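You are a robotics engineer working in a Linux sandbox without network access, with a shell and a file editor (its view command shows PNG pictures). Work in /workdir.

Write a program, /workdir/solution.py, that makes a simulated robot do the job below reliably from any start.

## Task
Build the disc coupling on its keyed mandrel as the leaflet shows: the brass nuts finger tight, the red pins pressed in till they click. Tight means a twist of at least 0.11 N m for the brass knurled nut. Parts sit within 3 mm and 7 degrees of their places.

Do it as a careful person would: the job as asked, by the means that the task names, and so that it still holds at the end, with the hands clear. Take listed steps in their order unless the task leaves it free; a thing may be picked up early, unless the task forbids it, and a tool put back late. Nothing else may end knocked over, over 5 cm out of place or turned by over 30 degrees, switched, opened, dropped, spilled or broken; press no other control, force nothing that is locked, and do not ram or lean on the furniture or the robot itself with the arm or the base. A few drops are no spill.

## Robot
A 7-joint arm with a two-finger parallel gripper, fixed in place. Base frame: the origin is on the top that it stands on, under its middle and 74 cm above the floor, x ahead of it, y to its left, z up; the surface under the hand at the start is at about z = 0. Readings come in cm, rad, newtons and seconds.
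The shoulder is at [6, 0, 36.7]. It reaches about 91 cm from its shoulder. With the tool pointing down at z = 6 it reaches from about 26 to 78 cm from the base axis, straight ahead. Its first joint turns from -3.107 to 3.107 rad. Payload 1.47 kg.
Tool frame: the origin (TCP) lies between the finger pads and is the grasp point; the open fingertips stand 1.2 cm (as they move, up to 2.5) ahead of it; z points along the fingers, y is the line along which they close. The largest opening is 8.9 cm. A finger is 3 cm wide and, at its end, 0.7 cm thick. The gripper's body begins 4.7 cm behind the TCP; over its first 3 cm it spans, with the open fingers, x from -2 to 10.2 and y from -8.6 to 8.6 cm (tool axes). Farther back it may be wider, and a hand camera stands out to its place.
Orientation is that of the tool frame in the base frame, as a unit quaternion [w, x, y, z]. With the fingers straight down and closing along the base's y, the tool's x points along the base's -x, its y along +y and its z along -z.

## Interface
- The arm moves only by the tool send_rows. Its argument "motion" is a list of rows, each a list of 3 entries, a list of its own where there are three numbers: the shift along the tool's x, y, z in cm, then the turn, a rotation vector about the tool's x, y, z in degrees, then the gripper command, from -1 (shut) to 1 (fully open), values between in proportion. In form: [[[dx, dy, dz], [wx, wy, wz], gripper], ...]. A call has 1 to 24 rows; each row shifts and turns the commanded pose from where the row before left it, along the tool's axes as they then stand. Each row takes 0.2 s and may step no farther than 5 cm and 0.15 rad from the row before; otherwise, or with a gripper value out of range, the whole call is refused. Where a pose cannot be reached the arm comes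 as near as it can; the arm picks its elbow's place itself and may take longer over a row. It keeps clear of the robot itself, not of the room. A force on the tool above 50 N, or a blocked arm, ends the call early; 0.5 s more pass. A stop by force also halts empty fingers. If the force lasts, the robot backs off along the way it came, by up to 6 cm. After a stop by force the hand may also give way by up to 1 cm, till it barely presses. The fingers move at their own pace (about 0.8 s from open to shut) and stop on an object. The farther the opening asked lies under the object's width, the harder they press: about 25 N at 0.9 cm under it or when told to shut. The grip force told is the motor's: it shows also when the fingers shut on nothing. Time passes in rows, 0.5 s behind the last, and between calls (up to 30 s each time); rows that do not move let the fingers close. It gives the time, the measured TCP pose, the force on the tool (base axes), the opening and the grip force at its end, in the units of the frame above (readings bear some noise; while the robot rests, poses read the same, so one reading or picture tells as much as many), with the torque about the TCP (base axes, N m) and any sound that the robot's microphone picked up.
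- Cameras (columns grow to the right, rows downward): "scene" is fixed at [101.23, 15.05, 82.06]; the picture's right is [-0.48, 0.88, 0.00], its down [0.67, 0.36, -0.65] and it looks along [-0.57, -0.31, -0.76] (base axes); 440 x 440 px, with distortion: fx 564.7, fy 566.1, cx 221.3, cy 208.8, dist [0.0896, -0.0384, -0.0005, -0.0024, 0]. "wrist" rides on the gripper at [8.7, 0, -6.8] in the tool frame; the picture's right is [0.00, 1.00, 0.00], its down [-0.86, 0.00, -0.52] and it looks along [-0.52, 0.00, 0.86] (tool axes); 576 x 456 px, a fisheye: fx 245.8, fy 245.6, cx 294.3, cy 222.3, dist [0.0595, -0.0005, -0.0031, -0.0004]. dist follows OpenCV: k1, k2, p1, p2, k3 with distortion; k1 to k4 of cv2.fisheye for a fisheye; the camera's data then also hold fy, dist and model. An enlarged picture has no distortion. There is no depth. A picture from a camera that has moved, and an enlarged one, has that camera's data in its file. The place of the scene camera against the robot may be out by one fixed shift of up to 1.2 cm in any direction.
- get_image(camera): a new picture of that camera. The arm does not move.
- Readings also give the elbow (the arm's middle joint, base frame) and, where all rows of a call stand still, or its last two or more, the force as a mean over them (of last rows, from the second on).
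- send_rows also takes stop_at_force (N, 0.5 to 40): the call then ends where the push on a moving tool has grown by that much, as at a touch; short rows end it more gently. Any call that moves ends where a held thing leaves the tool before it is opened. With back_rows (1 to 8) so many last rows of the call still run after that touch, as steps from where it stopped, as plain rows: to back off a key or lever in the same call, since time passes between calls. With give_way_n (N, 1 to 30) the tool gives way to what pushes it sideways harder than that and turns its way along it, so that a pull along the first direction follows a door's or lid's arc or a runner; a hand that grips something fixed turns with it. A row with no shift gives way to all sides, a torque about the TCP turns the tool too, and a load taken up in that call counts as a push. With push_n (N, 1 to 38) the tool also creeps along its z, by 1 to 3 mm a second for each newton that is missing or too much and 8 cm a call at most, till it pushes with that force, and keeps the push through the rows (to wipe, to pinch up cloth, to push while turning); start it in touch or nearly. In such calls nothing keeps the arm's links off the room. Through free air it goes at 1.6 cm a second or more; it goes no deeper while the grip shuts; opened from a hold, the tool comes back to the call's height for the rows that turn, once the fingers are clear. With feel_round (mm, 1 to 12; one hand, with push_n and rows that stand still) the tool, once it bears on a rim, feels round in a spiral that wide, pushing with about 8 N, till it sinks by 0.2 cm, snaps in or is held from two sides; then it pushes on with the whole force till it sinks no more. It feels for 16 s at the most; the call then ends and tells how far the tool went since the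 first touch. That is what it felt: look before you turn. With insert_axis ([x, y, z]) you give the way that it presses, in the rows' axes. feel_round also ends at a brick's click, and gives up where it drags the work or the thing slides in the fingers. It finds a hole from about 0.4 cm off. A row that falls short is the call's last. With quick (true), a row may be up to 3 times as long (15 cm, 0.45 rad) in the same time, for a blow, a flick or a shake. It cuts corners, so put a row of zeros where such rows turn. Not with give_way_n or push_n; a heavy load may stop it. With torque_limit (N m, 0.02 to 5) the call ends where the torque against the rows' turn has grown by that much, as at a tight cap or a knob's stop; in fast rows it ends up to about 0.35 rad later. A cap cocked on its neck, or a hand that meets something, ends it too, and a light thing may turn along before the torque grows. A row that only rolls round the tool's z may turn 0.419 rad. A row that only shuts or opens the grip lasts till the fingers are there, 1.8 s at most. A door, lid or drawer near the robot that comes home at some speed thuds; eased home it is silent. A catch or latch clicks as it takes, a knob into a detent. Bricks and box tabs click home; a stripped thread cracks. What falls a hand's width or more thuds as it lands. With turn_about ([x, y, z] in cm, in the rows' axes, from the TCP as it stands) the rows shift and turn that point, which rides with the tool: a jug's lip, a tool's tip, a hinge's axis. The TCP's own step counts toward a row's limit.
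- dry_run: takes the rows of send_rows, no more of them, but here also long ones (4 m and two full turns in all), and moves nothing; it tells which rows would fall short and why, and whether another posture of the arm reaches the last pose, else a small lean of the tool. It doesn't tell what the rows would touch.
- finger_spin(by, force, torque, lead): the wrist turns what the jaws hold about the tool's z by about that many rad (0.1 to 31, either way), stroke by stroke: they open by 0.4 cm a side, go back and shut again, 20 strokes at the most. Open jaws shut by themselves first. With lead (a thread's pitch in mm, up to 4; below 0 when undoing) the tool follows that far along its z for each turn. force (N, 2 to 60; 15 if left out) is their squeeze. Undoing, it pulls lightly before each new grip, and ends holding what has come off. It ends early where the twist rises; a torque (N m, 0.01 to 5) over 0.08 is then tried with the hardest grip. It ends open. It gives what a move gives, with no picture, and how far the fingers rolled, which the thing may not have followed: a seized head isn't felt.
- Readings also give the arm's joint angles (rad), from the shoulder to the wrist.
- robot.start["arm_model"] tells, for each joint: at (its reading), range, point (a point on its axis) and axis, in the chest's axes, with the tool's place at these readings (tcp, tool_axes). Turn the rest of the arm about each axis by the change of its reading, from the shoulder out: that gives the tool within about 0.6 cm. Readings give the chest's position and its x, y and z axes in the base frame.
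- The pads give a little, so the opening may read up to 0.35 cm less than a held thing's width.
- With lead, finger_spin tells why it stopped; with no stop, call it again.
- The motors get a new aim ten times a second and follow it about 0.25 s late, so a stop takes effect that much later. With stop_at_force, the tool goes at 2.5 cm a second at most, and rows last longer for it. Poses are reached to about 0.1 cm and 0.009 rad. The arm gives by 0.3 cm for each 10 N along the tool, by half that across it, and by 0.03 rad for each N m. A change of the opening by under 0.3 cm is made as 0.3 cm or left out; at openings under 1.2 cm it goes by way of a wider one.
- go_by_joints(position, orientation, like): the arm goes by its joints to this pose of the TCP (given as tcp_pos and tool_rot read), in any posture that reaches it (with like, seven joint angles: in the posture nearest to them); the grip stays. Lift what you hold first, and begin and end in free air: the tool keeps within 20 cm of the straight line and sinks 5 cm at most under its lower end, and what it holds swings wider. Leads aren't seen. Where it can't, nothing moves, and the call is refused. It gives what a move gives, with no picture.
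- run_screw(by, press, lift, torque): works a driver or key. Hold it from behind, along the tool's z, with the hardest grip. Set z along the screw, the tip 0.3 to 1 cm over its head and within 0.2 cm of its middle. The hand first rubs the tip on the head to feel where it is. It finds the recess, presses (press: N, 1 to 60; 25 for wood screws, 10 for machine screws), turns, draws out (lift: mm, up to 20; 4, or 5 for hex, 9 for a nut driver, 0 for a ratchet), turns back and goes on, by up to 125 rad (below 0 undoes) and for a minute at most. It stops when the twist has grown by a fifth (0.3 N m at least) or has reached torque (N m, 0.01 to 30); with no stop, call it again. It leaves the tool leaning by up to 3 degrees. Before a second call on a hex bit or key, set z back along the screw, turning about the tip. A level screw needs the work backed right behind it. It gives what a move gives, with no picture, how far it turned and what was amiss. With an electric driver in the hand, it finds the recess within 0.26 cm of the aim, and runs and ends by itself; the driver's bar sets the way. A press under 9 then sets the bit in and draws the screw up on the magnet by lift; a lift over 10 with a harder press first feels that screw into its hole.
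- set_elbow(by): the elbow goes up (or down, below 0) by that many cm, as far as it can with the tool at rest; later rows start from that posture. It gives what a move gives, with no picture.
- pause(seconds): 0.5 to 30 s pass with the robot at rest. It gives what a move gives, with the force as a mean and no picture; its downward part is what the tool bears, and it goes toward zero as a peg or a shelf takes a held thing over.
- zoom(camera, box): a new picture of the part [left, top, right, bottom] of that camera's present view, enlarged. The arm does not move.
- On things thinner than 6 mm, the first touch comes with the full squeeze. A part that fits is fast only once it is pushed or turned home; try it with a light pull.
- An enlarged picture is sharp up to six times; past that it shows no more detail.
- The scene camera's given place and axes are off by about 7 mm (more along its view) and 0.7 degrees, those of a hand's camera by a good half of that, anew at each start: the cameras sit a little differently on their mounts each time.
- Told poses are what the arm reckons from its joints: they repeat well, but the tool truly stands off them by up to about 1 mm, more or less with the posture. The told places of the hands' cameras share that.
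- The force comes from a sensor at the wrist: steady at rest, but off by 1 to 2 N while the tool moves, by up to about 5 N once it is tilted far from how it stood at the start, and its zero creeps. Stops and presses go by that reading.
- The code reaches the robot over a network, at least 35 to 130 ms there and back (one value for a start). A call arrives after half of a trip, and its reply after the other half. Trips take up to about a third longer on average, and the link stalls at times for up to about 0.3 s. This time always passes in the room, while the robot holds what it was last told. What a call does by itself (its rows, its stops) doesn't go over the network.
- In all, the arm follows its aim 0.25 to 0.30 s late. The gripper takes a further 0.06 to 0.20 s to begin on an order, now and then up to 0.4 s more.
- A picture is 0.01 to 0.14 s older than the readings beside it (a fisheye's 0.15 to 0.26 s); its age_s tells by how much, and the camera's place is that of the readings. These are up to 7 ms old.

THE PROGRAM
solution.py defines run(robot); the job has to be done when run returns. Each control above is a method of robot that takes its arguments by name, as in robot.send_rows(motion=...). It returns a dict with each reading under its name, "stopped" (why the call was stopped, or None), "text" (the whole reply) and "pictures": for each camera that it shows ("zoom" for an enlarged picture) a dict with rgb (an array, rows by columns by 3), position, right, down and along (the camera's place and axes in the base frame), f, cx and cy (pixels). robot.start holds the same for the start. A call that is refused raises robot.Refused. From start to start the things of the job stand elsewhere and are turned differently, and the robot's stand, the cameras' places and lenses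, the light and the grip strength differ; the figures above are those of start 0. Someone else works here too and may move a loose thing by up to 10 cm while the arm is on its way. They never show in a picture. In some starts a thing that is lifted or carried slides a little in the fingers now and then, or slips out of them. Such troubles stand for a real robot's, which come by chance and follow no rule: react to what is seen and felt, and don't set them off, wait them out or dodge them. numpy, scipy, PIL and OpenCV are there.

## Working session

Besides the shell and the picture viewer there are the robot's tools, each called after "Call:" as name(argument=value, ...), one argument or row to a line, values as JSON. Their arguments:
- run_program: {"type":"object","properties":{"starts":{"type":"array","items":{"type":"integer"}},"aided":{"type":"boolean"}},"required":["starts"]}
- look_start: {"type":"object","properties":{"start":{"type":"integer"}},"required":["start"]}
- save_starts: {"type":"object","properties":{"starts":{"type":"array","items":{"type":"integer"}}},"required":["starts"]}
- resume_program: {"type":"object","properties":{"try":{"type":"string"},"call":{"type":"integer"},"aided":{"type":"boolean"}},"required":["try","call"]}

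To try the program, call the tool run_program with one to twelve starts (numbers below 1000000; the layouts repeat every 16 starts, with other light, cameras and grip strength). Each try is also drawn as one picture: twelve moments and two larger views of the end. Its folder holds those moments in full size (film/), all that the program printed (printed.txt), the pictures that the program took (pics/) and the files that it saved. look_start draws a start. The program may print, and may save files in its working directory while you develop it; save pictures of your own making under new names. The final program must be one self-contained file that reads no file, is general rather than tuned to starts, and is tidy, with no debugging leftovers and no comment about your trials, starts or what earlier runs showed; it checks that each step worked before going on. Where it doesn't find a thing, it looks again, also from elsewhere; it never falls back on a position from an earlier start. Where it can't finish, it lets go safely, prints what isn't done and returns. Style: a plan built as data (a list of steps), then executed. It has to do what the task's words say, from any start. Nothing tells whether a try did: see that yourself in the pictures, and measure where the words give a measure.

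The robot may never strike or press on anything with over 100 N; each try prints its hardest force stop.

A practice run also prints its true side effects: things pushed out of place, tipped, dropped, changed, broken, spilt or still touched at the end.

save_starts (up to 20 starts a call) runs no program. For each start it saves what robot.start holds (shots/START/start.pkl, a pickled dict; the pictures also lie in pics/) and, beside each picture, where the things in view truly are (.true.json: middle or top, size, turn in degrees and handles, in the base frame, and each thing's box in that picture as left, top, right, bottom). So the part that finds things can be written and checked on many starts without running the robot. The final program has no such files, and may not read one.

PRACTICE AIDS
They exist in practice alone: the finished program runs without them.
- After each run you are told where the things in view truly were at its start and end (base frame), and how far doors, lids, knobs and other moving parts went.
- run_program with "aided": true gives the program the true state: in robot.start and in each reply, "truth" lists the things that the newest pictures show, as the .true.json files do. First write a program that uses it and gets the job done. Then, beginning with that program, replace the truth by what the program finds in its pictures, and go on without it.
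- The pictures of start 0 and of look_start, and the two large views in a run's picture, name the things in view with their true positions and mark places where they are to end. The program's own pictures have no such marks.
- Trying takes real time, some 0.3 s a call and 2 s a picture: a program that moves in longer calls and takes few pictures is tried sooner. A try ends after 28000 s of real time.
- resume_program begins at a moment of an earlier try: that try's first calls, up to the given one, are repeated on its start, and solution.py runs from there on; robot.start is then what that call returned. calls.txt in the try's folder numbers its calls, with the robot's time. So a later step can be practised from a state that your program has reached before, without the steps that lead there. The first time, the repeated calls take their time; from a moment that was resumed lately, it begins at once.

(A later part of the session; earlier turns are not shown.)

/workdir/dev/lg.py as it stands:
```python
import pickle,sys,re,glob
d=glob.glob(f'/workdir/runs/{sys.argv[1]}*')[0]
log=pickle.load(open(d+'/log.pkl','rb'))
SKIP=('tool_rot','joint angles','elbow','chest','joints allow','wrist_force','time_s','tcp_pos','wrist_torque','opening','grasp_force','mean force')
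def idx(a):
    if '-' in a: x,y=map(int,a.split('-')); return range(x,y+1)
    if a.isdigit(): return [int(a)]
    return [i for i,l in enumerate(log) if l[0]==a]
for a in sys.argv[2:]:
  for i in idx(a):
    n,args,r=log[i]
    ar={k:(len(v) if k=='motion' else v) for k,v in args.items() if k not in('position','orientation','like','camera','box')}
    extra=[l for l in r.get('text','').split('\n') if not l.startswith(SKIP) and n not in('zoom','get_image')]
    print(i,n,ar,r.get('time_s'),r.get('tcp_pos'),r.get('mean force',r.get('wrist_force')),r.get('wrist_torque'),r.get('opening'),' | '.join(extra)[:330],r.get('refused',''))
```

Call:
run_program(
  starts=[11,14,6,0],
  aided=true,
)

```text
start 11: the program ran to its end; ended at 1396 s after 754 calls; force stops 0; side effects: none; picture: runs/015_start11/film.png
truly, at the start (base frame, cm): studded hub middle [51.6, -23.3, 2.5], turned -141.0 degrees; bushed flex ring middle [55.5, -51.8, 0.7], turned -52.0 degrees; drilled hub middle [23.1, -23.0, 1.4], turned 125.0 degrees; spacer bush middle [28.2, -29.8, 0.5], turned -6.0 degrees; spacer bush middle [12.6, -15.6, 0.5], turned 164.0 degrees; spacer bush middle [40.7, -30.1, 0.5], turned -40.0 degrees; brass knurled nut middle [32.1, -25.6, 0.8], turned 159.0 degrees; red drive pin middle [36.9, -36.8, 0.7], turned -136.0 degrees; brass knurled nut middle [53.1, -14.2, 0.8], turned -152.0 degrees; red drive pin middle [33.1, -11.1, 0.7], turned -78.0 degrees; brass knurled nut middle [45.7, -40.3, 0.8], turned -121.0 degrees; red drive pin middle [18.1, 2.5, 0.7], turned -16.0 degrees; pin block middle [21.7, -4.4, 1.2], turned 135.0 degrees
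truly, at the end (base frame, cm): studded hub middle [39.8, -20.3, 3.5], turned 135.0 degrees; bushed flex ring middle [40.5, -19.6, 5.4], turned -106.0 degrees; drilled hub middle [41.1, -19.0, 7.5], turned 134.0 degrees; spacer bush middle [44.2, -20.6, 4.3], turned 25.0 degrees; spacer bush middle [39.5, -16.0, 4.3], turned -151.0 degrees; brass knurled nut middle [39.5, -16.0, 5.9], turned 97.0 degrees; red drive pin middle [41.4, -23.3, 6.6], turned -20.0 degrees; brass knurled nut middle [44.1, -20.6, 5.9], turned -168.0 degrees; red drive pin middle [43.2, -17.0, 6.6], turned 26.0 degrees; brass knurled nut middle [37.8, -22.3, 5.9], turned -61.0 degrees; red drive pin middle [53.8, -11.0, 1.6], turned -83.0 degrees; nut block middle [55.7, -38.4, 0.5], turned 135.0 degrees; pin block middle [21.7, -4.4, 1.2], turned 135.0 degrees; cylinder barrel middle [63.1, -45.8, 3.2], turned 135.0 degrees; front cap middle [71.7, -49.2, 1.6], turned 123.0 degrees
fit the studded hub: the arm was stopped on its way: the held thing left the tool; the commanded pose is now the measured one
insert red pin 3: the red pin has slipped out of the fingers
insert red pin 3: the red pin is not where it was
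insert red pin 3: the red pin is not where it was
insert red pin 3: the red pin is not where it was
insert red pin 3: the red pin is not where it was
Not done: insert red pin 3, press red pin 3
cpu 134.2 calls 755

start 14: the program ran to its end; ended at 1437 s after 728 calls; force stops 0; side effects: none; picture: runs/015_start14/film.png
truly, at the start (base frame, cm): studded hub middle [31.9, -40.0, 2.5], turned -159.0 degrees; bushed flex ring middle [46.8, -55.9, 0.7], turned 57.0 degrees; drilled hub middle [29.7, -17.5, 1.4], turned 125.0 degrees; spacer bush middle [51.5, -33.7, 0.5], turned 171.0 degrees; spacer bush middle [45.8, -43.3, 0.5], turned -26.0 degrees; spacer bush middle [17.9, -29.9, 0.5], turned 142.0 degrees; brass knurled nut middle [47.9, -37.9, 0.8], turned -150.0 degrees; red drive pin middle [33.0, -28.6, 0.7], turned 32.0 degrees; brass knurled nut middle [44.9, -36.0, 0.8], turned 147.0 degrees; red drive pin middle [47.1, -30.9, 0.7], turned -129.0 degrees; brass knurled nut middle [46.2, -19.6, 0.8], turned 45.0 degrees; red drive pin middle [44.4, -23.5, 1.2], turned 37.0 degrees; leaflet middle [11.5, -46.0, 13.3], turned 138.0 degrees; pin block middle [21.7, -11.5, 1.2], turned 135.0 degrees
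truly, at the end (base frame, cm): studded hub middle [39.7, -27.3, 3.5], turned 131.0 degrees; bushed flex ring middle [40.5, -26.6, 5.4], turned 131.0 degrees; drilled hub middle [41.2, -26.0, 7.5], turned 132.0 degrees; spacer bush middle [44.1, -27.8, 4.3], turned 170.0 degrees; spacer bush middle [37.7, -29.2, 4.3], turned 31.0 degrees; spacer bush middle [39.7, -23.0, 4.3], turned 102.0 degrees; brass knurled nut middle [44.1, -27.9, 5.9], turned -171.0 degrees; red drive pin middle [41.4, -30.5, 7.6], turned -67.0 degrees; brass knurled nut middle [37.6, -29.2, 5.9], turned -158.0 degrees; red drive pin middle [43.3, -24.1, 6.6], turned 43.0 degrees; brass knurled nut middle [39.7, -23.0, 5.9], turned -33.0 degrees; red drive pin middle [31.7, -40.6, 0.7], turned -145.0 degrees; leaflet middle [11.5, -46.0, 13.3], turned 138.0 degrees; nut block middle [55.7, -45.4, 0.5], turned 135.0 degrees; pin block middle [21.7, -11.5, 1.2], turned 135.0 degrees; cylinder barrel middle [63.1, -52.9, 3.2], turned 135.0 degrees
truly, parts that move: teal mailer left inner wall turns from 90 (shut) to 0 (open) degrees: 0 at the start, 0 to 0 on the way, 0 at the end; teal mailer left wall top turns from 90 (shut) to 0 (open) degrees: 0 at the start, 0 to 0 on the way, 0 at the end
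insert red pin 2: the red pin is not in its place
insert red pin 2: the red pin met something on its way down
insert red pin 2: the red pin met something on its way down
insert red pin 2: the red pin met something on its way down
insert red pin 2: the red pin met something on its way down
Not done: insert red pin 2, press red pin 2, insert red pin 3, press red pin 3
cpu 125.6 calls 729

start 6: the program ran to its end; ended at 1376 s after 597 calls; force stops 0; side effects: none; picture: runs/015_start6/film.png
truly, at the start (base frame, cm): studded hub middle [36.9, 63.5, 2.5], turned -175.0 degrees; bushed flex ring middle [12.5, 53.3, 0.7], turned -57.0 degrees; drilled hub middle [19.0, 70.6, 1.4], turned 59.0 degrees; spacer bush middle [24.9, 63.5, 0.5], turned -154.0 degrees; spacer bush middle [30.2, 46.3, 0.5], turned -133.0 degrees; spacer bush middle [19.1, 46.0, 0.5], turned -93.0 degrees; brass knurled nut middle [23.7, 41.7, 0.8], turned 176.0 degrees; red drive pin middle [32.3, 73.1, 0.7], turned -5.0 degrees; brass knurled nut middle [-7.4, 57.3, 0.8], turned 124.0 degrees; red drive pin middle [7.3, 65.9, 0.7], turned 93.0 degrees; brass knurled nut middle [19.1, 34.4, 0.8], turned 6.0 degrees; red drive pin middle [50.2, 67.4, 0.7], turned -65.0 degrees; nut block middle [7.6, 39.8, 0.5], turned 45.0 degrees; cylinder barrel middle [0.1, 32.4, 3.2], turned 45.0 degrees; front cap middle [-3.3, 23.8, 1.6], turned 33.0 degrees; blue wiper ring middle [-10.5, 30.3, 0.5], turned -135.0 degrees
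truly, at the end (base frame, cm): studded hub middle [25.6, 55.7, 3.5], turned 46.0 degrees; bushed flex ring middle [26.3, 55.0, 5.4], turned -75.0 degrees; drilled hub middle [26.9, 54.4, 7.5], turned 46.0 degrees; spacer bush middle [29.9, 56.1, 4.3], turned -166.0 degrees; spacer bush middle [23.5, 57.7, 4.3], turned -68.0 degrees; brass knurled nut middle [29.9, 56.1, 5.9], turned 119.0 degrees; red drive pin middle [32.3, 73.1, 0.7], turned -5.0 degrees; brass knurled nut middle [25.4, 51.4, 5.9], turned 69.0 degrees; red drive pin middle [29.0, 52.4, 6.6], turned -16.0 degrees; brass knurled nut middle [23.5, 57.7, 5.9], turned 48.0 degrees; red drive pin middle [27.2, 58.8, 8.1], turned 29.0 degrees; pin block middle [41.5, 73.8, 1.2], turned 45.0 degrees; nut block middle [7.6, 39.8, 0.5], turned 45.0 degrees; leaflet middle [6.9, 86.7, 13.3], turned 39.0 degrees; cylinder barrel middle [0.1, 32.4, 3.2], turned 45.0 degrees
fit spacer bush 1: the fingers did not close on the spacer bush
insert red pin 2: the red pin has not gone all the way on
press red pin 2: the red pin is hard to make out
press red pin 2: the red pin is hard to make out
press red pin 2: the red pin is hard to make out
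press red pin 2: the red pin is hard to make out
press red pin 2: the red pin is hard to make out
Not done: press red pin 2, insert red pin 3, press red pin 3
cpu 111.6 calls 598

start 0: the program ran to its end; ended at 1342 s after 589 calls; force stops 0; side effects: none; picture: runs/015_start0/film.png
truly, at the start (base frame, cm): studded hub middle [63.6, -8.5, 2.5], turned 88.0 degrees; bushed flex ring middle [57.0, -25.6, 0.7], turned -80.0 degrees; drilled hub middle [47.5, -6.1, 1.4], turned 27.0 degrees; spacer bush middle [42.7, -32.2, 0.5], turned 118.0 degrees; spacer bush middle [44.6, 3.2, 0.5], turned -95.0 degrees; spacer bush middle [42.3, -21.0, 0.5], turned 80.0 degrees; brass knurled nut middle [76.4, -12.6, 0.8], turned -104.0 degrees; red drive pin middle [32.2, -26.3, 0.7], turned 155.0 degrees; brass knurled nut middle [70.0, -35.3, 0.8], turned 101.0 degrees; red drive pin middle [25.3, -21.2, 0.7], turned 12.0 degrees; brass knurled nut middle [56.0, -3.0, 0.8], turned -37.0 degrees; red drive pin middle [37.1, -23.4, 0.7], turned 121.0 degrees; nut block middle [71.5, -17.8, 0.5], turned -180.0 degrees; pin block middle [23.2, -28.3, 1.2], turned -170.0 degrees
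truly, at the end (base frame, cm): studded hub middle [47.4, -16.2, 3.5], turned 176.0 degrees; bushed flex ring middle [47.5, -15.3, 5.4], turned -64.0 degrees; drilled hub middle [47.5, -14.3, 7.5], turned 176.0 degrees; spacer bush middle [47.3, -19.1, 4.3], turned -158.0 degrees; brass knurled nut middle [50.9, -13.6, 5.9], turned 134.0 degrees; red drive pin middle [47.7, -11.5, 6.6], turned 72.0 degrees; brass knurled nut middle [44.3, -13.2, 5.9], turned 83.0 degrees; red drive pin middle [44.1, -17.0, 6.6], turned 165.0 degrees; brass knurled nut middle [47.2, -19.1, 5.9], turned -133.0 degrees; red drive pin middle [50.6, -17.4, 6.6], turned -52.0 degrees; pin block middle [23.2, -28.3, 1.2], turned -170.0 degrees; nut block middle [71.5, -17.8, 0.5], turned -180.0 degrees; leaflet middle [38.2, -49.0, 13.3], turned -174.0 degrees; cylinder barrel middle [82.0, -17.8, 3.2], turned -180.0 degrees
cpu 94.2 calls 590
```

```bash
cd /workdir; grep -n "" runs/015_start11/trace.txt | sed -n '1,40p' | cut -d: -f2- | cut -c1-230; echo ......; awk '/STEP fit the drilled/{f=1} f' runs/015_start11/trace.txt | cut -c1-200 | grep -v "^[0-9]* \(stack\|poised\)"
```

```text
0 STEP survey the bench
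10 REFUSED go_by_joints it found no way there; nothing moved
15 REFUSED go_by_joints it found no way there; nothing moved
52 STEP make room round the mandrel
52 STEP fit the studded hub
52 fetch studded hub 0 0.91
57 pinpoint studded hub 0.84 [-0.12 -0.04 0.00]
60 at grasp [-0.04 0.05 0.03 0.001 -0.002 -0.000] [0.30 0.20 -0.30]
61 shut 7.00 7.04 [0.09 0.12 0.06]
62 lifted [0.00 0.10 -3.60] 7.00
65 STOPPED go_by_joints the held thing left the tool; the commanded pose is now the measured one [51.88, -23.75, 14.71] 1.20
65 SETBACK the arm was stopped on its way: the held thing left the tool; the commanded pose is now the measured one
72 REFUSED go_by_joints it found no way there; nothing moved
77 REFUSED go_by_joints it found no way there; nothing moved
102 looked again {}
102 fetch studded hub 0 0.97
106 pinpoint studded hub 0.77 [-0.06 0.03 0.00]
109 at grasp [-0.06 -0.02 -0.00 0.001 0.002 -0.002] [-0.10 0.10 -0.10]
110 shut 7.00 7.04 [-0.19 0.02 -0.14]
111 lifted [0.20 0.10 -3.90] 7.00
118 held studded hub 0.86 [0.01 0.01 -0.01 0.001 -0.003 0.006] [0.01 0.02 -0.01 0.001 -0.003 0.006] 7.00
119 stack mandrel 0.89 [-0.07 0.01 -0.03 -0.003 -0.001 0.000]
122 held studded hub 0.85 [0.01 0.01 -0.01 -0.001 -0.001 -0.000] [0.01 0.01 -0.01 -0.001 -0.001 -0.000] 7.00
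123 stack mandrel 0.86 [-0.07 0.01 -0.03 -0.003 -0.001 0.000]
125 poised [0.00 -0.00 6.73] [-0.30 0.00 -3.70]
126 entered [-0.01 0.03 5.31] [0.10 0.40 -3.50] None
127 lowered [0.03 0.04 0.06] [-0.40 0.10 -3.00] stopped in row 22: the force on the tool changed by as much as was asked; the commanded pose now lies on the row's line, as far along as the tool got
129 held studded hub 0.64 [-0.01 0.00 0.00 -0.002 -0.006 -0.000] [0.00 0.00 -0.00 -0.002 -0.004 -0.001] 7.00
133 stack mandrel 0.78 [-0.03 0.02 -0.02 -0.002 -0.001 -0.001]
133 sighting studded hub 0.86 [0.04 -0.01 0.05 -0.000 0.003 0.000] height 0.05
133 STEP fit spacer bush 1
133 fetch spacer bush 0 2.14
139 pinpoint spacer bush 0.83 [-0.06 0.03 -0.00]
142 at grasp [-0.07 0.03 -0.07 0.002 -0.001 0.001] [0.20 0.20 -0.60]
143 shut 1.40 1.40 [0.17 0.29 -0.15]
144 lifted [0.10 0.50 -0.70] 1.40
150 held spacer bush 0.87 [-0.03 0.01 -0.05 -0.000 0.015 0.000] [-0.08 0.00 -0.00 -0.000 0.002 -0.000] 1.40
151 stack studded hub 0.86 [-0.01 0.03 0.00 -0.001 0.000 -0.002]
154 held spacer bush 0.92 [0.06 0.02 -0.04 -0.000 0.013 -0.001] [0.02 0.01 -0.00 0.000 0.002 -0.001] 1.40
155 stack studded hub 0.85 [-0.01 0.03 -0.01 -0.001 -0.001 0.000]
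......
408 STEP fit the drilled hub
408 fetch drilled hub 0 0.28
413 pinpoint drilled hub 0.86 [-0.02 0.04 0.00]
416 at grasp [0.00 -0.02 -0.04 0.005 0.004 0.001] [1.20 -0.60 -0.70]
417 shut 3.80 3.80 [0.68 -0.50 -0.13]
418 lifted [1.20 -0.50 -3.70] 3.80
425 held drilled hub 0.80 [-0.09 -0.05 0.06 0.002 -0.015 0.006] [-0.02 -0.04 0.00 -0.001 -0.006 0.010] 3.80
429 held drilled hub 0.86 [0.04 0.03 -0.03 0.001 0.006 -0.008] [0.03 0.03 -0.02 0.000 0.002 -0.009] 3.80
433 entered [-0.02 0.01 0.15] [0.90 -1.00 -3.70] None
434 lowered [-0.01 -0.00 -0.02] [0.70 -0.80 -1.50] None
436 held drilled hub 0.88 [0.03 0.01 -0.03 -0.001 -0.004 -0.001] [0.02 0.02 -0.02 -0.001 -0.003 -0.002] 3.80
440 sighting drilled hub 0.85 [0.01 0.02 -0.05 -0.003 0.006 -0.004] height -0.05
440 STEP insert red pin 1
440 fetch red pin 0 3.18
447 pinpoint red pin 0.75 [0.24 0.19 0.00]
450 at grasp [-0.04 -0.01 -0.01 -0.003 -0.005 -0.000] [0.80 -0.60 -0.80]
451 shut 1.40 1.40 [0.99 -0.74 -0.78]
452 lifted [1.00 -0.40 -1.20] 1.40
461 held red pin 0.93 [0.03 0.04 0.06 -0.003 0.019 0.011] [0.09 0.04 0.01 -0.003 0.000 0.011] 1.35
465 held red pin 0.90 [-0.05 -0.03 0.03 0.001 0.020 0.006] [-0.01 -0.03 -0.00 0.001 0.001 0.007] 1.35
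469 entered [-0.07 -0.00 1.09] [0.20 -0.30 1.40] None
473 sighting red pin 0.94 [-0.00 0.00 0.00 0.005 0.005 -0.000] height 1.10
473 STEP press red pin 1
478 sighting red pin 0.90 [0.00 0.01 -0.01 0.006 0.007 -0.000] height 1.09
481 HEARD snap
481 press 20 [0.04 0.00 -1.07] 1.09 [0.10 -0.40 0.50] snap stopped in row 20: the force on the tool changed by as much as was asked; the commanded pose now lies on the row's line, as far along as the 
485 sighting red pin 0.90 [0.01 0.00 -1.05 -0.000 0.005 0.000] height 0.04
485 STEP insert red pin 2
485 fetch red pin 2 4.10
491 pinpoint red pin 0.77 [0.11 0.06 0.00]
494 at grasp [-0.05 0.02 -0.07 -0.002 -0.002 -0.001] [1.40 -0.50 -0.50]
495 shut 1.35 1.40 [1.25 -0.67 -0.52]
496 lifted [1.30 -0.30 -0.40] 1.35
503 held red pin 0.95 [0.12 -0.02 -0.02 0.001 0.004 -0.001] [0.11 -0.02 -0.01 0.001 0.001 -0.001] 1.35
507 held red pin 0.94 [0.02 0.03 -0.03 -0.001 0.002 -0.003] [0.01 0.03 -0.01 -0.001 0.001 -0.003] 1.35
511 entered [0.01 0.05 1.00] [0.70 -0.10 1.80] None
515 sighting red pin 0.96 [0.00 -0.00 -0.13 0.013 0.002 -0.000] height 0.97
515 STEP press red pin 2
521 sighting red pin 0.84 [-0.00 0.01 0.01 0.004 0.002 0.000] height 0.98
524 HEARD snap
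524 press 20 [0.02 -0.01 -0.97] 0.98 [0.50 0.00 0.20] snap stopped in row 20: the force on the tool changed by as much as was asked; the commanded pose now lies on the row's line, as far along as the 
528 sighting red pin 0.88 [-0.01 0.00 -0.94 0.004 -0.003 0.000] height 0.04
528 STEP insert red pin 3
528 relocate red pin [17.22 2.64 0.70]
534 pinpoint red pin 0.80 [0.04 0.14 -0.00]
537 at grasp [-0.03 -0.07 0.06 -0.004 -0.000 -0.001] [1.10 -0.90 -0.90]
538 shut 1.40 1.40 [1.03 -0.87 -0.54]
539 lifted [1.00 -0.60 -0.80] 1.40
549 set down red pin [-0.01 -0.07 -0.05] [1.20 -0.30 -0.60] stopped in row 1: the force on the tool changed by as much as was asked; the commanded pose now lies on the row's line, as far along as the 
552 fetch red pin 1 2.08
559 pinpoint red pin 0.93 [0.14 -0.20 0.00]
562 at grasp [-0.02 -0.02 -0.02 -0.001 0.000 -0.001] [0.90 -0.70 -0.70]
563 shut 1.40 1.40 [1.11 -0.61 -0.41]
564 lifted [1.10 -0.80 -0.90] 1.40
565 STOPPED send_rows stopped in row 6: the held thing left the tool; the commanded pose is now the measured one [49.84, -7.66, 9.35] 0.00
566 SETBACK the red pin has slipped out of the fingers
572 REFUSED go_by_joints it found no way there; nothing moved
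577 REFUSED go_by_joints it found no way there; nothing moved
602 looked again {}
602 fetch red pin 1 5.59
608 pinpoint red pin 0.19 [0.09 0.13 0.00]
608 SETBACK the red pin is not where it was
615 REFUSED go_by_joints it found no way there; nothing moved
620 REFUSED go_by_joints it found no way there; nothing moved
645 looked again {}
645 relocate red pin [46.81 -15.63 0.70]
650 pinpoint red pin 0.15 [0.07 -0.04 0.00]
650 SETBACK the red pin is not where it was
657 REFUSED go_by_joints it found no way there; nothing moved
662 REFUSED go_by_joints it found no way there; nothing moved
687 looked again {}
687 relocate red pin [46.82 -15.65 0.70]
692 pinpoint red pin 0.20 [0.11 0.03 -0.00]
692 SETBACK the red pin is not where it was
699 REFUSED go_by_joints it found no way there; nothing moved
704 REFUSED go_by_joints it found no way there; nothing moved
729 looked again {}
729 relocate red pin [46.84 -15.55 0.70]
733 pinpoint red pin 0.51 [0.04 0.16 -0.00]
736 at grasp [-0.00 0.04 0.08 -0.005 0.000 0.001] [0.70 -0.60 -0.40]
737 shut 1.35 1.40 [0.55 -0.59 -0.46]
738 lifted [0.50 -0.60 -1.10] 1.35
744 set down red pin [-0.06 -0.00 -0.08] [0.70 -0.40 -0.40] stopped in row 2: the force on the tool changed by as much as was asked; the commanded pose now lies on the row's line, as far along as the 
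747 fetch red pin 1 1.81
753 pinpoint red pin 0.23 [0.18 -0.05 0.00]
753 SETBACK the red pin is not where it was
```

```bash
cd /workdir; awk '/STEP insert red pin 1/{f=1} f' runs/015_start14/trace.txt | cut -c1-170 | grep -v "^[0-9]* \(REFUSED\)" | head -70; grep -n "STOPPED\|HEARD\|SETBACK" runs/015_start14/trace.txt | cut -c1-200
```

```text
432 STEP insert red pin 1
432 fetch red pin 0 1.15
438 pinpoint red pin 0.85 [0.02 0.30 -0.00]
441 at grasp [0.04 0.02 0.01 0.002 -0.001 0.001] [-1.10 1.60 0.90]
442 shut 1.35 1.40 [-1.10 1.71 1.27]
443 lifted [-0.80 1.70 0.60] 1.35
453 held red pin 0.95 [0.07 0.04 -0.01 -0.002 -0.006 -0.007] [0.06 0.04 -0.00 -0.002 -0.001 -0.008] 1.35
454 stack drilled hub 0.91 [0.14 -0.08 0.01 0.001 0.001 -0.007]
457 held red pin 0.75 [-0.46 0.03 0.06 -0.000 0.005 -0.026] [-0.34 0.03 -0.01 0.000 -0.001 -0.034] 1.35
458 stack drilled hub 0.85 [0.15 -0.08 0.02 0.001 0.001 -0.000]
460 poised [0.00 -0.00 2.29] [-1.00 -0.30 0.60]
461 entered [0.05 -0.00 2.24] [-0.90 0.10 1.30] stopped in row 5: the force on the tool changed by as much as was asked; the commanded pose now lies on the row's line, as
464 held red pin 0.84 [0.29 -0.02 0.04 0.001 -0.008 0.015] [0.30 -0.03 0.02 0.001 -0.002 0.016] 1.35
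466 poised [-0.02 0.02 2.27] [-0.70 -0.20 0.50]
467 entered [0.01 -0.00 1.18] [-1.00 -0.30 -1.70] stopped in row 11: the force on the tool changed by as much as was asked; the commanded pose now lies on the row's line,
471 stack drilled hub 0.79 [0.02 -0.03 0.01 -0.000 -0.001 0.011]
471 sighting red pin 0.92 [0.00 -0.00 0.03 0.009 0.013 0.000] height 1.13
471 STEP press red pin 1
476 stack drilled hub 0.74 [0.00 -0.01 0.02 0.001 0.001 -0.007]
476 sighting red pin 0.91 [0.02 0.01 0.06 0.006 0.016 -0.000] height 1.19
479 HEARD snap
479 press 20 [0.03 -0.05 -1.22] 1.19 [-1.50 0.50 1.80] snap stopped in row 22: the force on the tool changed by as much as was asked; the commanded pose now lies on the r
483 stack drilled hub 0.70 [-0.00 -0.01 0.04 0.001 0.001 -0.005]
483 sighting red pin 0.93 [0.01 0.00 -1.14 0.001 0.007 0.000] height 0.05
483 STEP insert red pin 2
483 fetch red pin 2 1.44
489 pinpoint red pin 0.79 [0.11 0.14 -0.00]
492 at grasp [0.01 0.05 0.02 -0.004 0.000 0.003] [-0.90 0.30 0.30]
493 shut 1.35 1.40 [-0.87 0.15 0.43]
494 lifted [-0.90 0.00 0.20] 1.35
502 held red pin 0.95 [0.06 0.03 0.01 -0.002 -0.008 0.002] [0.05 0.03 0.00 -0.002 -0.002 0.002] 1.35
503 stack drilled hub 0.87 [-0.03 -0.14 0.00 0.001 -0.002 -0.001]
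506 held red pin 0.87 [0.01 0.03 -0.04 -0.001 0.078 -0.016] [0.01 0.03 -0.04 -0.001 0.078 -0.016] 1.35
507 stack drilled hub 0.84 [-0.03 -0.13 -0.01 0.002 -0.003 -0.001]
509 poised [-0.06 0.00 2.21] [-0.80 0.80 1.50]
510 entered [0.00 -0.10 1.24] [-1.10 -0.90 6.30] None
514 stack drilled hub 0.68 [-0.03 -0.15 0.01 -0.001 -0.000 0.005]
514 sighting red pin 0.46 [-0.00 0.00 0.01 0.000 -0.000 0.000] height 1.11
519 stack drilled hub 0.58 [0.05 -0.04 0.08 -0.001 -0.001 -0.002]
519 sighting red pin 0.21 [0.00 -0.00 -0.26 0.001 -0.001 0.000] height 0.84
523 stack drilled hub 0.71 [0.09 0.02 0.10 0.000 0.001 -0.001]
523 sighting red pin 0.17 [0.00 -0.00 -0.57 0.003 0.003 -0.000] height 0.53
528 stack drilled hub 0.63 [0.01 0.05 0.06 -0.000 -0.001 0.002]
528 sighting red pin 0.21 [-0.00 -0.00 -0.48 0.001 -0.002 0.000] height 0.62
528 SETBACK the red pin is not in its place
557 looked again {'red pin': 1}
590 looked again {'red pin': 1}
590 fetch red pin 2 1.54
595 pinpoint red pin 0.82 [-0.15 0.31 0.00]
598 at grasp [-0.03 -0.04 -0.09 -0.002 0.002 0.002] [-0.90 0.20 0.50]
599 shut 1.35 1.40 [-0.92 0.18 0.54]
600 lifted [-0.60 0.00 0.50] 1.35
608 held red pin 0.93 [0.08 0.04 -0.01 -0.003 -0.006 0.013] [0.07 0.04 -0.00 -0.003 -0.002 0.012] 1.35
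609 stack drilled hub 0.82 [-0.09 -0.13 0.00 -0.000 -0.002 -0.004]
611 SETBACK the red pin met something on its way down
620 set down red pin [-0.00 0.02 -0.03] [-0.80 1.20 1.40] stopped in row 1: the force on the tool changed by as much as was asked; the commanded pose now lies on the row'
623 fetch red pin 2 0.75
627 pinpoint red pin 0.77 [0.00 0.03 -0.00]
630 at grasp [-0.04 0.03 0.01 0.004 -0.003 -0.002] [-0.50 1.50 0.20]
631 shut 1.35 1.40 [-0.84 1.09 1.07]
632 lifted [-1.00 1.00 0.60] 1.35
642 held red pin 0.93 [0.08 0.05 -0.04 -0.003 -0.007 -0.003] [0.05 0.05 -0.02 -0.003 -0.001 -0.003] 1.35
643 stack drilled hub 0.67 [0.02 -0.14 0.01 -0.000 -0.000 0.011]
645 SETBACK the red pin met something on its way down
655 set down red pin [-0.03 0.05 0.01] [-1.20 1.80 1.40] stopped in row 1: the force on the tool changed by as much as was asked; the commanded pose now lies on the row's
658 fetch red pin 2 0.99
662 pinpoint red pin 0.78 [0.02 0.03 -0.00]
665 at grasp [0.07 -0.01 -0.01 -0.003 -0.003 0.003] [-0.90 1.60 1.00]
666 shut 1.35 1.40 [-0.78 1.70 1.47]
667 lifted [-0.80 1.30 0.70] 1.35
118:305 STOPPED finger_spin the twist at the wrist rose to the torque asked for [37.46, -29.01, 8.04] 2.49
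142:350 STOPPED finger_spin the twist at the wrist rose to the torque asked for [43.94, -27.96, 8.14] 2.49
166:396 STOPPED finger_spin the twist at the wrist rose to the torque asked for [39.74, -22.93, 8.19] 2.52
206:479 HEARD snap
230:528 SETBACK the red pin is not in its place
240:611 SETBACK the red pin met something on its way down
249:645 SETBACK the red pin met something on its way down
258:680 SETBACK the red pin met something on its way down
267:715 SETBACK the red pin met something on its way down
```

```bash
cd /workdir; awk '/STEP insert red pin 2/{f=1} f' runs/015_start6/trace.txt | cut -c1-170 | grep -v "^[0-9]* \(REFUSED\)" | head -60; grep -n "STOPPED\|HEARD\|SETBACK" runs/015_start6/trace.txt | cut -c1-200;  grep -B8 -A3 "did not close" runs/015_start6/trace.txt | cut -c1-200
```

```text
455 STEP insert red pin 2
455 relocate red pin [49.74 68.28 0.70]
460 pinpoint red pin 0.87 [-0.02 0.03 -0.00]
463 at grasp [0.03 -0.00 0.01 -0.003 -0.001 -0.003] [-0.30 -0.20 0.10]
464 shut 3.19 3.20 [-0.13 -0.27 0.11]
465 lifted [0.40 -0.60 -0.70] 3.19
473 set down red pin [0.01 0.00 -0.03] [0.60 -0.20 2.00] None [41.08 47.25 3.01]
476 fetch red pin 2 0.98
483 pinpoint red pin 0.90 [0.14 -0.17 -0.00]
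486 at grasp [-0.08 0.02 -0.00 -0.000 0.002 0.003] [0.00 -0.40 0.00]
487 shut 1.36 1.40 [0.17 -0.60 0.36]
488 lifted [0.00 -0.40 -0.40] 1.36
496 held red pin 0.98 [0.03 -0.00 0.01 -0.001 -0.006 0.010] [0.04 -0.00 0.00 -0.001 -0.002 0.009] 1.36
497 stack drilled hub 0.82 [-0.06 -0.01 0.00 -0.001 -0.000 -0.006]
500 held red pin 0.96 [0.04 0.00 -0.02 -0.000 -0.002 -0.001] [0.02 0.01 -0.01 -0.000 -0.001 -0.001] 1.36
501 stack drilled hub 0.87 [-0.09 -0.03 0.01 0.002 -0.001 0.002]
503 poised [0.02 -0.01 2.24] [0.20 -0.30 -0.20]
504 entered [-0.03 0.04 1.29] [-0.40 -2.80 5.30] None
508 stack drilled hub 0.70 [-0.10 -0.03 0.03 0.001 -0.000 -0.003]
508 sighting red pin 0.93 [0.00 0.00 0.40 -0.001 -0.001 -0.000] height 1.50
512 stack drilled hub 0.78 [-0.07 0.00 0.02 -0.000 -0.002 -0.000]
512 sighting red pin 0.77 [-0.00 -0.00 0.00 -0.001 0.002 -0.000] height 1.50
516 stack drilled hub 0.84 [-0.03 0.00 0.01 0.000 -0.001 0.001]
516 sighting red pin 0.78 [-0.00 -0.00 -0.02 -0.003 0.003 -0.000] height 1.47
521 stack drilled hub 0.83 [-0.06 -0.00 0.04 -0.002 0.000 -0.001]
521 sighting red pin 0.90 [-0.01 -0.00 0.00 -0.002 -0.002 0.000] height 1.48
521 SETBACK the red pin has not gone all the way on
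521 fetch red pin 1 1.43
527 pinpoint red pin 0.93 [-0.01 0.03 0.00]
530 at grasp [0.01 -0.05 -0.03 0.000 -0.000 0.003] [0.20 -0.40 -0.10]
531 shut 1.40 1.40 [0.33 -0.44 -0.06]
532 lifted [0.10 -0.40 -0.20] 1.40
539 held red pin 0.73 [-0.07 -0.04 -0.06 -0.007 0.006 0.021] [-0.10 -0.03 -0.02 -0.006 0.001 0.019] 1.40
540 stack drilled hub 0.96 [-0.08 0.02 0.05 0.000 0.000 0.009]
543 held red pin 0.81 [0.09 -0.01 -0.05 -0.004 -0.001 0.008] [0.05 -0.01 -0.02 -0.004 0.000 0.008] 1.40
544 stack drilled hub 0.91 [-0.08 0.02 0.05 -0.001 -0.000 0.001]
546 poised [-0.02 0.01 2.32] [0.00 -0.50 -0.10]
547 entered [-0.01 0.05 1.22] [-0.50 -2.00 4.50] None
551 stack drilled hub 0.60 [-0.02 -0.03 -0.01 0.001 -0.000 0.013]
551 sighting red pin 0.72 [0.00 0.01 0.17 -0.007 -0.007 -0.000] height 1.27
551 STEP press red pin 2
555 stack drilled hub 0.67 [-0.07 0.01 0.03 -0.001 -0.000 -0.023]
555 sighting red pin 0.29 [-0.01 0.01 0.28 -0.009 -0.004 0.000] height 1.55
557 stack drilled hub 0.66 [-0.07 0.00 0.04 -0.001 -0.000 -0.000]
557 sighting red pin 0.33 [-0.01 0.00 1.42 -0.005 -0.003 0.000] height 2.70
560 stack drilled hub 0.65 [-0.05 -0.00 0.04 -0.001 -0.002 0.004]
560 sighting red pin 0.64 [-0.02 -0.01 -0.35 0.011 -0.016 0.000] height 0.92
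560 SETBACK the red pin is hard to make out
564 stack drilled hub 0.65 [-0.06 0.01 0.01 -0.001 0.000 -0.005]
564 sighting red pin 0.31 [0.00 -0.00 0.71 0.001 0.000 -0.000] height 1.64
566 stack drilled hub 0.68 [-0.06 0.01 0.02 -0.001 0.000 0.000]
566 sighting red pin 0.27 [-0.00 0.00 0.71 -0.004 -0.004 0.000] height 1.64
569 stack drilled hub 0.63 [-0.06 -0.01 0.02 -0.000 -0.002 0.004]
569 sighting red pin 0.63 [-0.02 -0.01 -0.01 0.014 -0.015 0.000] height 0.91
569 SETBACK the red pin is hard to make out
573 stack drilled hub 0.67 [-0.07 0.00 0.02 -0.001 0.000 -0.004]
573 sighting red pin 0.28 [0.00 -0.01 0.89 0.003 -0.001 0.000] height 1.80
575 stack drilled hub 0.67 [-0.07 0.00 0.02 -0.001 0.000 0.000]
575 sighting red pin 0.23 [-0.00 -0.00 0.79 -0.001 -0.002 0.000] height 1.70
578 stack drilled hub 0.69 [-0.05 -0.02 0.00 0.002 -0.003 0.013]
24:88 SETBACK the fingers did not close on the spacer bush
110:285 STOPPED finger_spin the twist at the wrist rose to the torque asked for [23.91, 57.9, 8.23] 2.48
134:330 STOPPED finger_spin the twist at the wrist rose to the torque asked for [30.01, 55.63, 8.23] 2.48
157:376 STOPPED finger_spin the twist at the wrist rose to the torque asked for [25.07, 51.48, 7.94] 2.48
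194:451 HEARD snap
224:521 SETBACK the red pin has not gone all the way on
245:560 SETBACK the red pin is hard to make out
252:569 SETBACK the red pin is hard to make out
259:578 SETBACK the red pin is hard to make out
266:587 SETBACK the red pin is hard to make out
273:596 SETBACK the red pin is hard to make out
73 held studded hub 0.55 [0.02 -0.01 0.01 0.002 0.009 -0.007] [0.01 -0.00 0.01 0.001 0.005 -0.006] 7.00
77 stack mandrel 0.69 [-0.02 0.01 0.02 0.002 -0.001 -0.002]
77 sighting studded hub 0.82 [-0.00 0.02 0.08 0.003 -0.001 -0.004] height 0.08
77 STEP fit spacer bush 1
77 fetch spacer bush 0 2.09
83 pinpoint spacer bush 0.72 [-0.06 -0.04 0.00]
86 at grasp [-0.03 0.03 -0.05 0.001 -0.002 -0.004] [0.20 0.20 0.00]
87 shut 0.00 1.40 [0.28 -0.07 -0.02]
88 SETBACK the fingers did not close on the spacer bush
116 looked again {}
116 fetch spacer bush 0 2.10
120 pinpoint spacer bush 0.68 [0.01 0.01 0.00]
```

```bash
cd /workdir; cat > dev/fm.py <<'EOF'
import sys,glob,cv2,numpy as np
ims=[]
for a in sys.argv[2:]:
    if a[0]=='r': d=glob.glob(f'/workdir/runs/{a[1:]}')[0]; continue
    for f in sorted(glob.glob(f'{d}/fit_{int(a.split(":")[0]):04d}_{(a.split(":")+[""])[1]}*.jpg')):
        im=cv2.resize(cv2.imread(f),(400,400),interpolation=cv2.INTER_AREA); cv2.putText(im,f.split('/')[-1][4:-4],(4,16),0,.55,(0,255,255),1); ims.append(im)
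n=4
while len(ims)%n: ims.append(np.zeros_like(ims[0]))
cv2.imwrite('/workdir/pics/'+sys.argv[1],np.vstack([np.hstack(ims[k:k+n]) for k in range(0,len(ims),n)]))
EOF
python dev/fm.py a.png r015_start14 453 457 464 458 502 506 507 514:si 519:si 523:si 528:si 608; python dev/fm.py b.png r015_start6 496 500 508:si 512:si 539 543 551:si 555:si 557:si 560:si 83 120
```

```text
(no output)
```

View /workdir/pics/a.png

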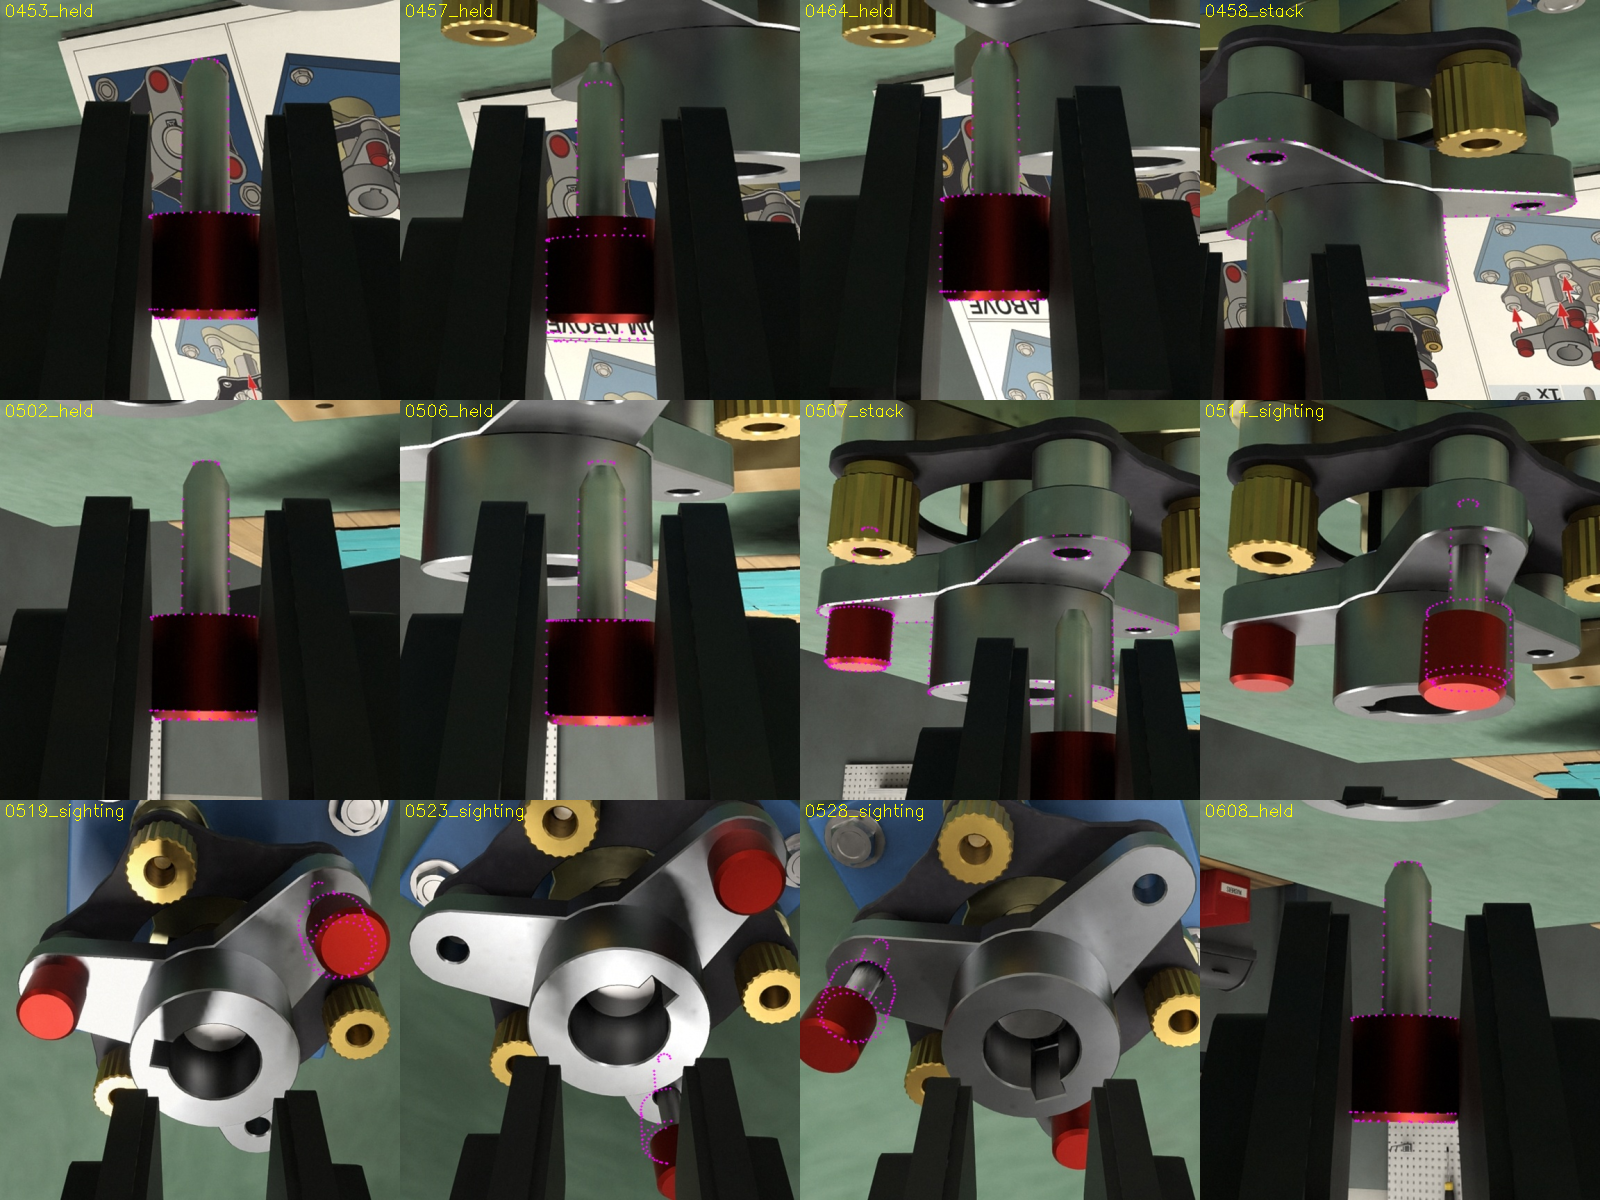

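View /workdir/pics/b.png

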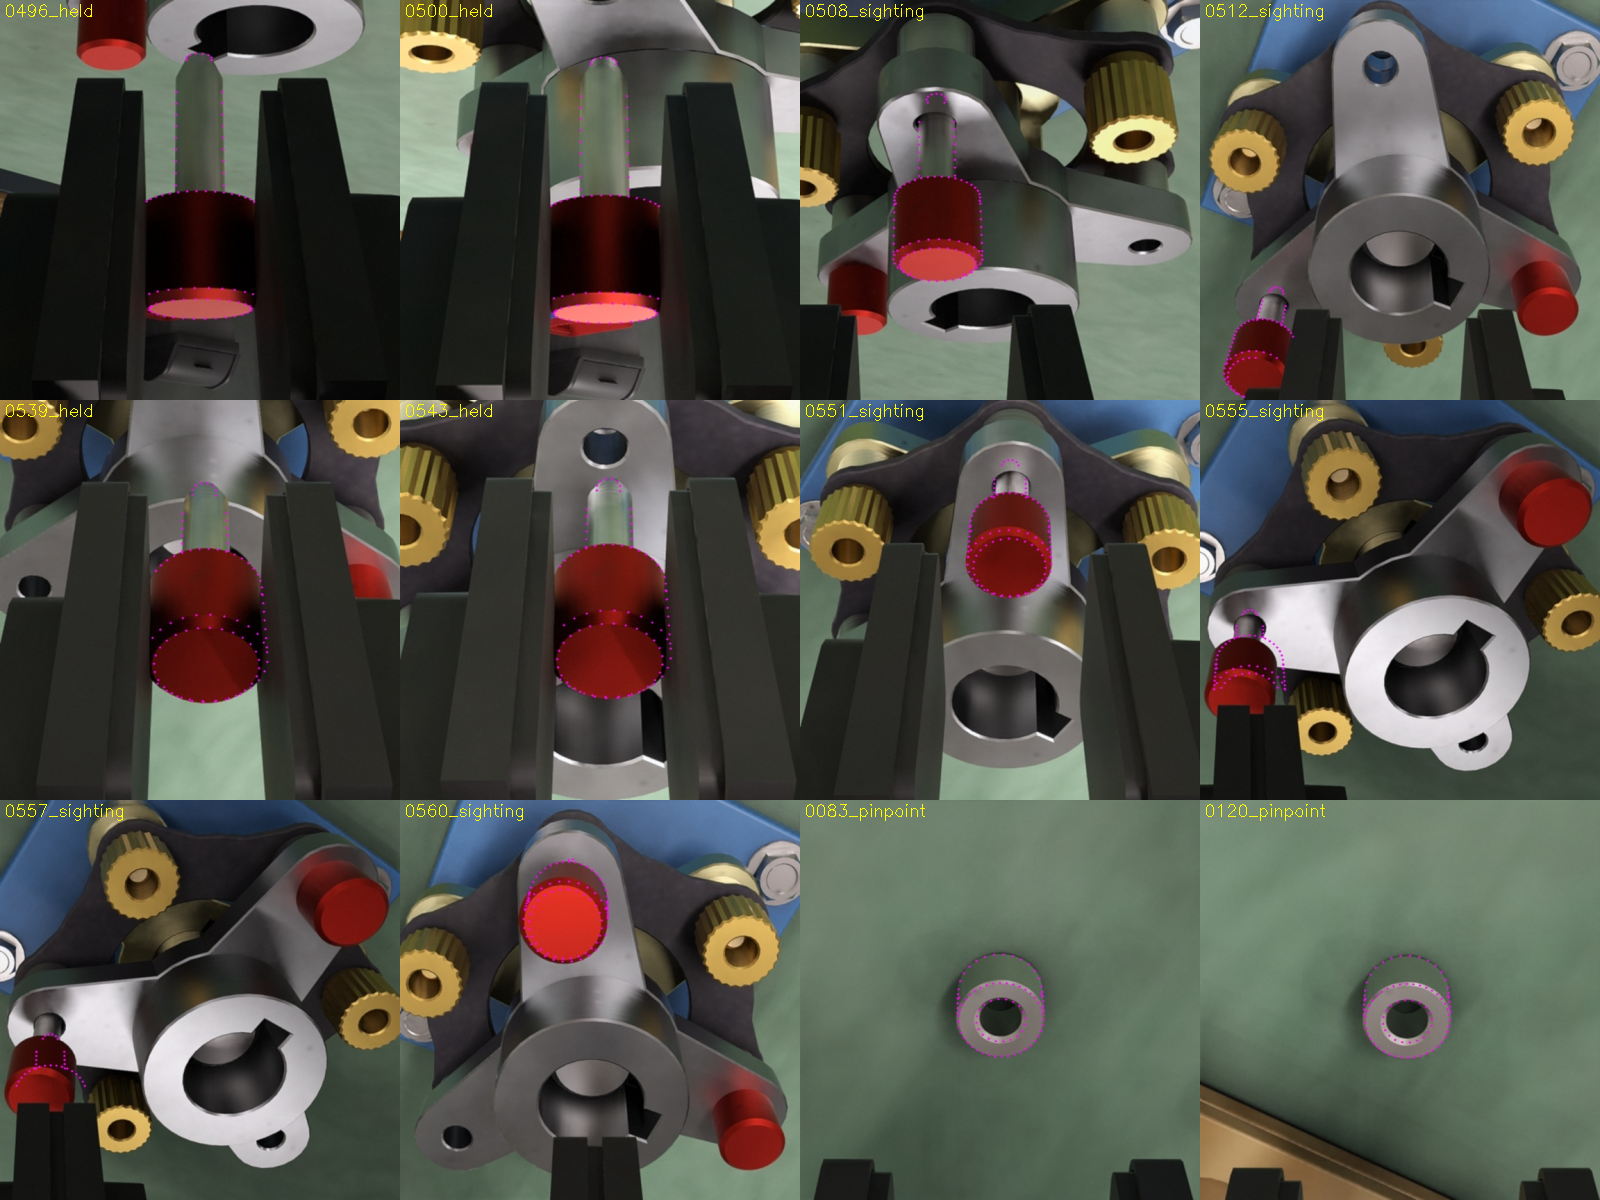

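```bash
cd /workdir; for s in 11 14 6 0; do echo == $s; grep " held " runs/015_start$s/trace.txt | grep -v STOPPED | grep -v SETBACK | python -c "
import sys,re
for l in sys.stdin:
    m=re.match(r'(\d+) held (.*?) (\d\.\d+) \[(.*?)\] \[(.*?)\]',l); v=list(map(float,m[4].split()))
    if float(m[3])<.62 or abs(v[0])>.15 or abs(v[2])>.12 or abs(v[4])>.035: print(l.strip())
"; grep -c " held " runs/015_start$s/trace.txt; done; python dev/lg.py 015_start11 62-66 563-566 | cut -c1-300; grep "entered\|lowered" runs/015_start*/trace.txt | grep -v "None$" | cut -c1-100 | head -40
```

```text
== 11
28
== 14
144 held studded hub 0.60 [0.06 -0.01 -0.05 0.002 -0.004 -0.001] [0.05 -0.01 -0.04 0.002 -0.005 -0.001] 6.99
221 held spacer bush 0.89 [0.05 0.03 -0.16 -0.000 0.013 0.001] [-0.09 0.03 -0.03 -0.000 -0.001 0.001] 1.41
225 held spacer bush 0.87 [0.18 0.03 -0.14 0.000 0.013 -0.002] [0.05 0.03 -0.02 0.000 -0.001 -0.002] 1.41
457 held red pin 0.75 [-0.46 0.03 0.06 -0.000 0.005 -0.026] [-0.34 0.03 -0.01 0.000 -0.001 -0.034] 1.35
464 held red pin 0.84 [0.29 -0.02 0.04 0.001 -0.008 0.015] [0.30 -0.03 0.02 0.001 -0.002 0.016] 1.35
506 held red pin 0.87 [0.01 0.03 -0.04 -0.001 0.078 -0.016] [0.01 0.03 -0.04 -0.001 0.078 -0.016] 1.35
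30
== 6
73 held studded hub 0.55 [0.02 -0.01 0.01 0.002 0.009 -0.007] [0.01 -0.00 0.01 0.001 0.005 -0.006] 7.00
172 held spacer bush 0.81 [0.10 0.00 -0.16 -0.001 -0.249 -0.003] [0.10 0.00 -0.16 -0.001 -0.249 -0.003] 1.40
28
== 0
155 held spacer bush 0.80 [0.04 -0.02 -0.15 -0.000 -0.058 -0.025] [0.04 -0.02 -0.15 -0.000 -0.058 -0.025] 1.39
159 held spacer bush 0.87 [-0.03 -0.01 0.09 -0.001 0.073 -0.009] [-0.03 -0.01 0.09 -0.001 0.073 -0.009] 1.39
498 held red pin 0.79 [-0.02 -0.00 -0.16 0.000 0.016 -0.000] [-0.16 0.00 -0.01 -0.001 0.001 0.008] 1.39
505 held red pin 0.82 [0.17 -0.04 0.04 0.003 -0.074 -0.011] [0.17 -0.04 0.04 0.003 -0.074 -0.011] 1.39
28
62 send_rows {'motion': 4} 81.3 [51.83, -23.69, 4.33] [0.0, 0.1, -3.6] [-0.05, -0.02, -0.01] 7.0  
63 send_rows {'motion': 6} 83.1 [51.79, -23.64, 9.51] [-0.2, 0.1, -3.5] [-0.06, -0.06, -0.01] 7.0  
64 pause {'seconds': 0.5} 84.2 [51.8, -23.66, 9.5] [-0.15, -0.12, -3.45] [-0.05, -0.09, -0.01] 7.0  
65 go_by_joints {} 85.8 [51.88, -23.75, 14.71] [0.0, -0.3, -0.8] [0.04, -0.01, -0.01] 1.2 stopped: the held thing left the tool; the commanded pose is now the measured one 
66 pause {'seconds': 0.5} 86.9 [51.83, -23.76, 14.64] [-0.02, -0.12, -0.25] [0.01, -0.01, -0.01] 0.0  
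563 send_rows {'motion': 1} 1172.5 [49.85, -7.67, 2.9] [1.11, -0.61, -0.41] [0.13, 0.11, 0.09] 1.4  
564 send_rows {'motion': 4} 1174.0 [49.87, -7.7, 4.13] [1.1, -0.8, -0.9] [0.17, 0.1, 0.07] 1.4  
565 send_rows {'motion': 6} 1175.9 [49.84, -7.66, 9.35] [1.5, -0.8, -0.5] [0.13, 0.14, 0.11] 0.0 stopped in row 6: the held thing left the tool; the commanded pose is now the measured one 
566 pause {'seconds': 0.5} 1176.9 [49.85, -7.67, 9.33] [1.22, -0.7, -0.62] [0.13, 0.11, 0.09] 0.0  
runs/015_start0/trace.txt:502 entered [0.04 0.06 1.96] [-0.90 0.50 -0.90] stopped in row 7: the forc
runs/015_start11/trace.txt:127 lowered [0.03 0.04 0.06] [-0.40 0.10 -3.00] stopped in row 22: the fo
runs/015_start14/trace.txt:230 lowered [-0.00 0.06 -0.06] [-0.90 0.90 0.30] stopped in row 5: the fo
runs/015_start14/trace.txt:461 entered [0.05 -0.00 2.24] [-0.90 0.10 1.30] stopped in row 5: the for
runs/015_start14/trace.txt:467 entered [0.01 -0.00 1.18] [-1.00 -0.30 -1.70] stopped in row 11: the 
runs/015_start6/trace.txt:169 entered [0.10 0.07 1.73] [0.10 -0.60 0.50] stopped in row 12: the forc
runs/015_start6/trace.txt:176 lowered [-0.06 0.03 0.21] [-0.10 -0.80 0.90] stopped in row 5: the for
```

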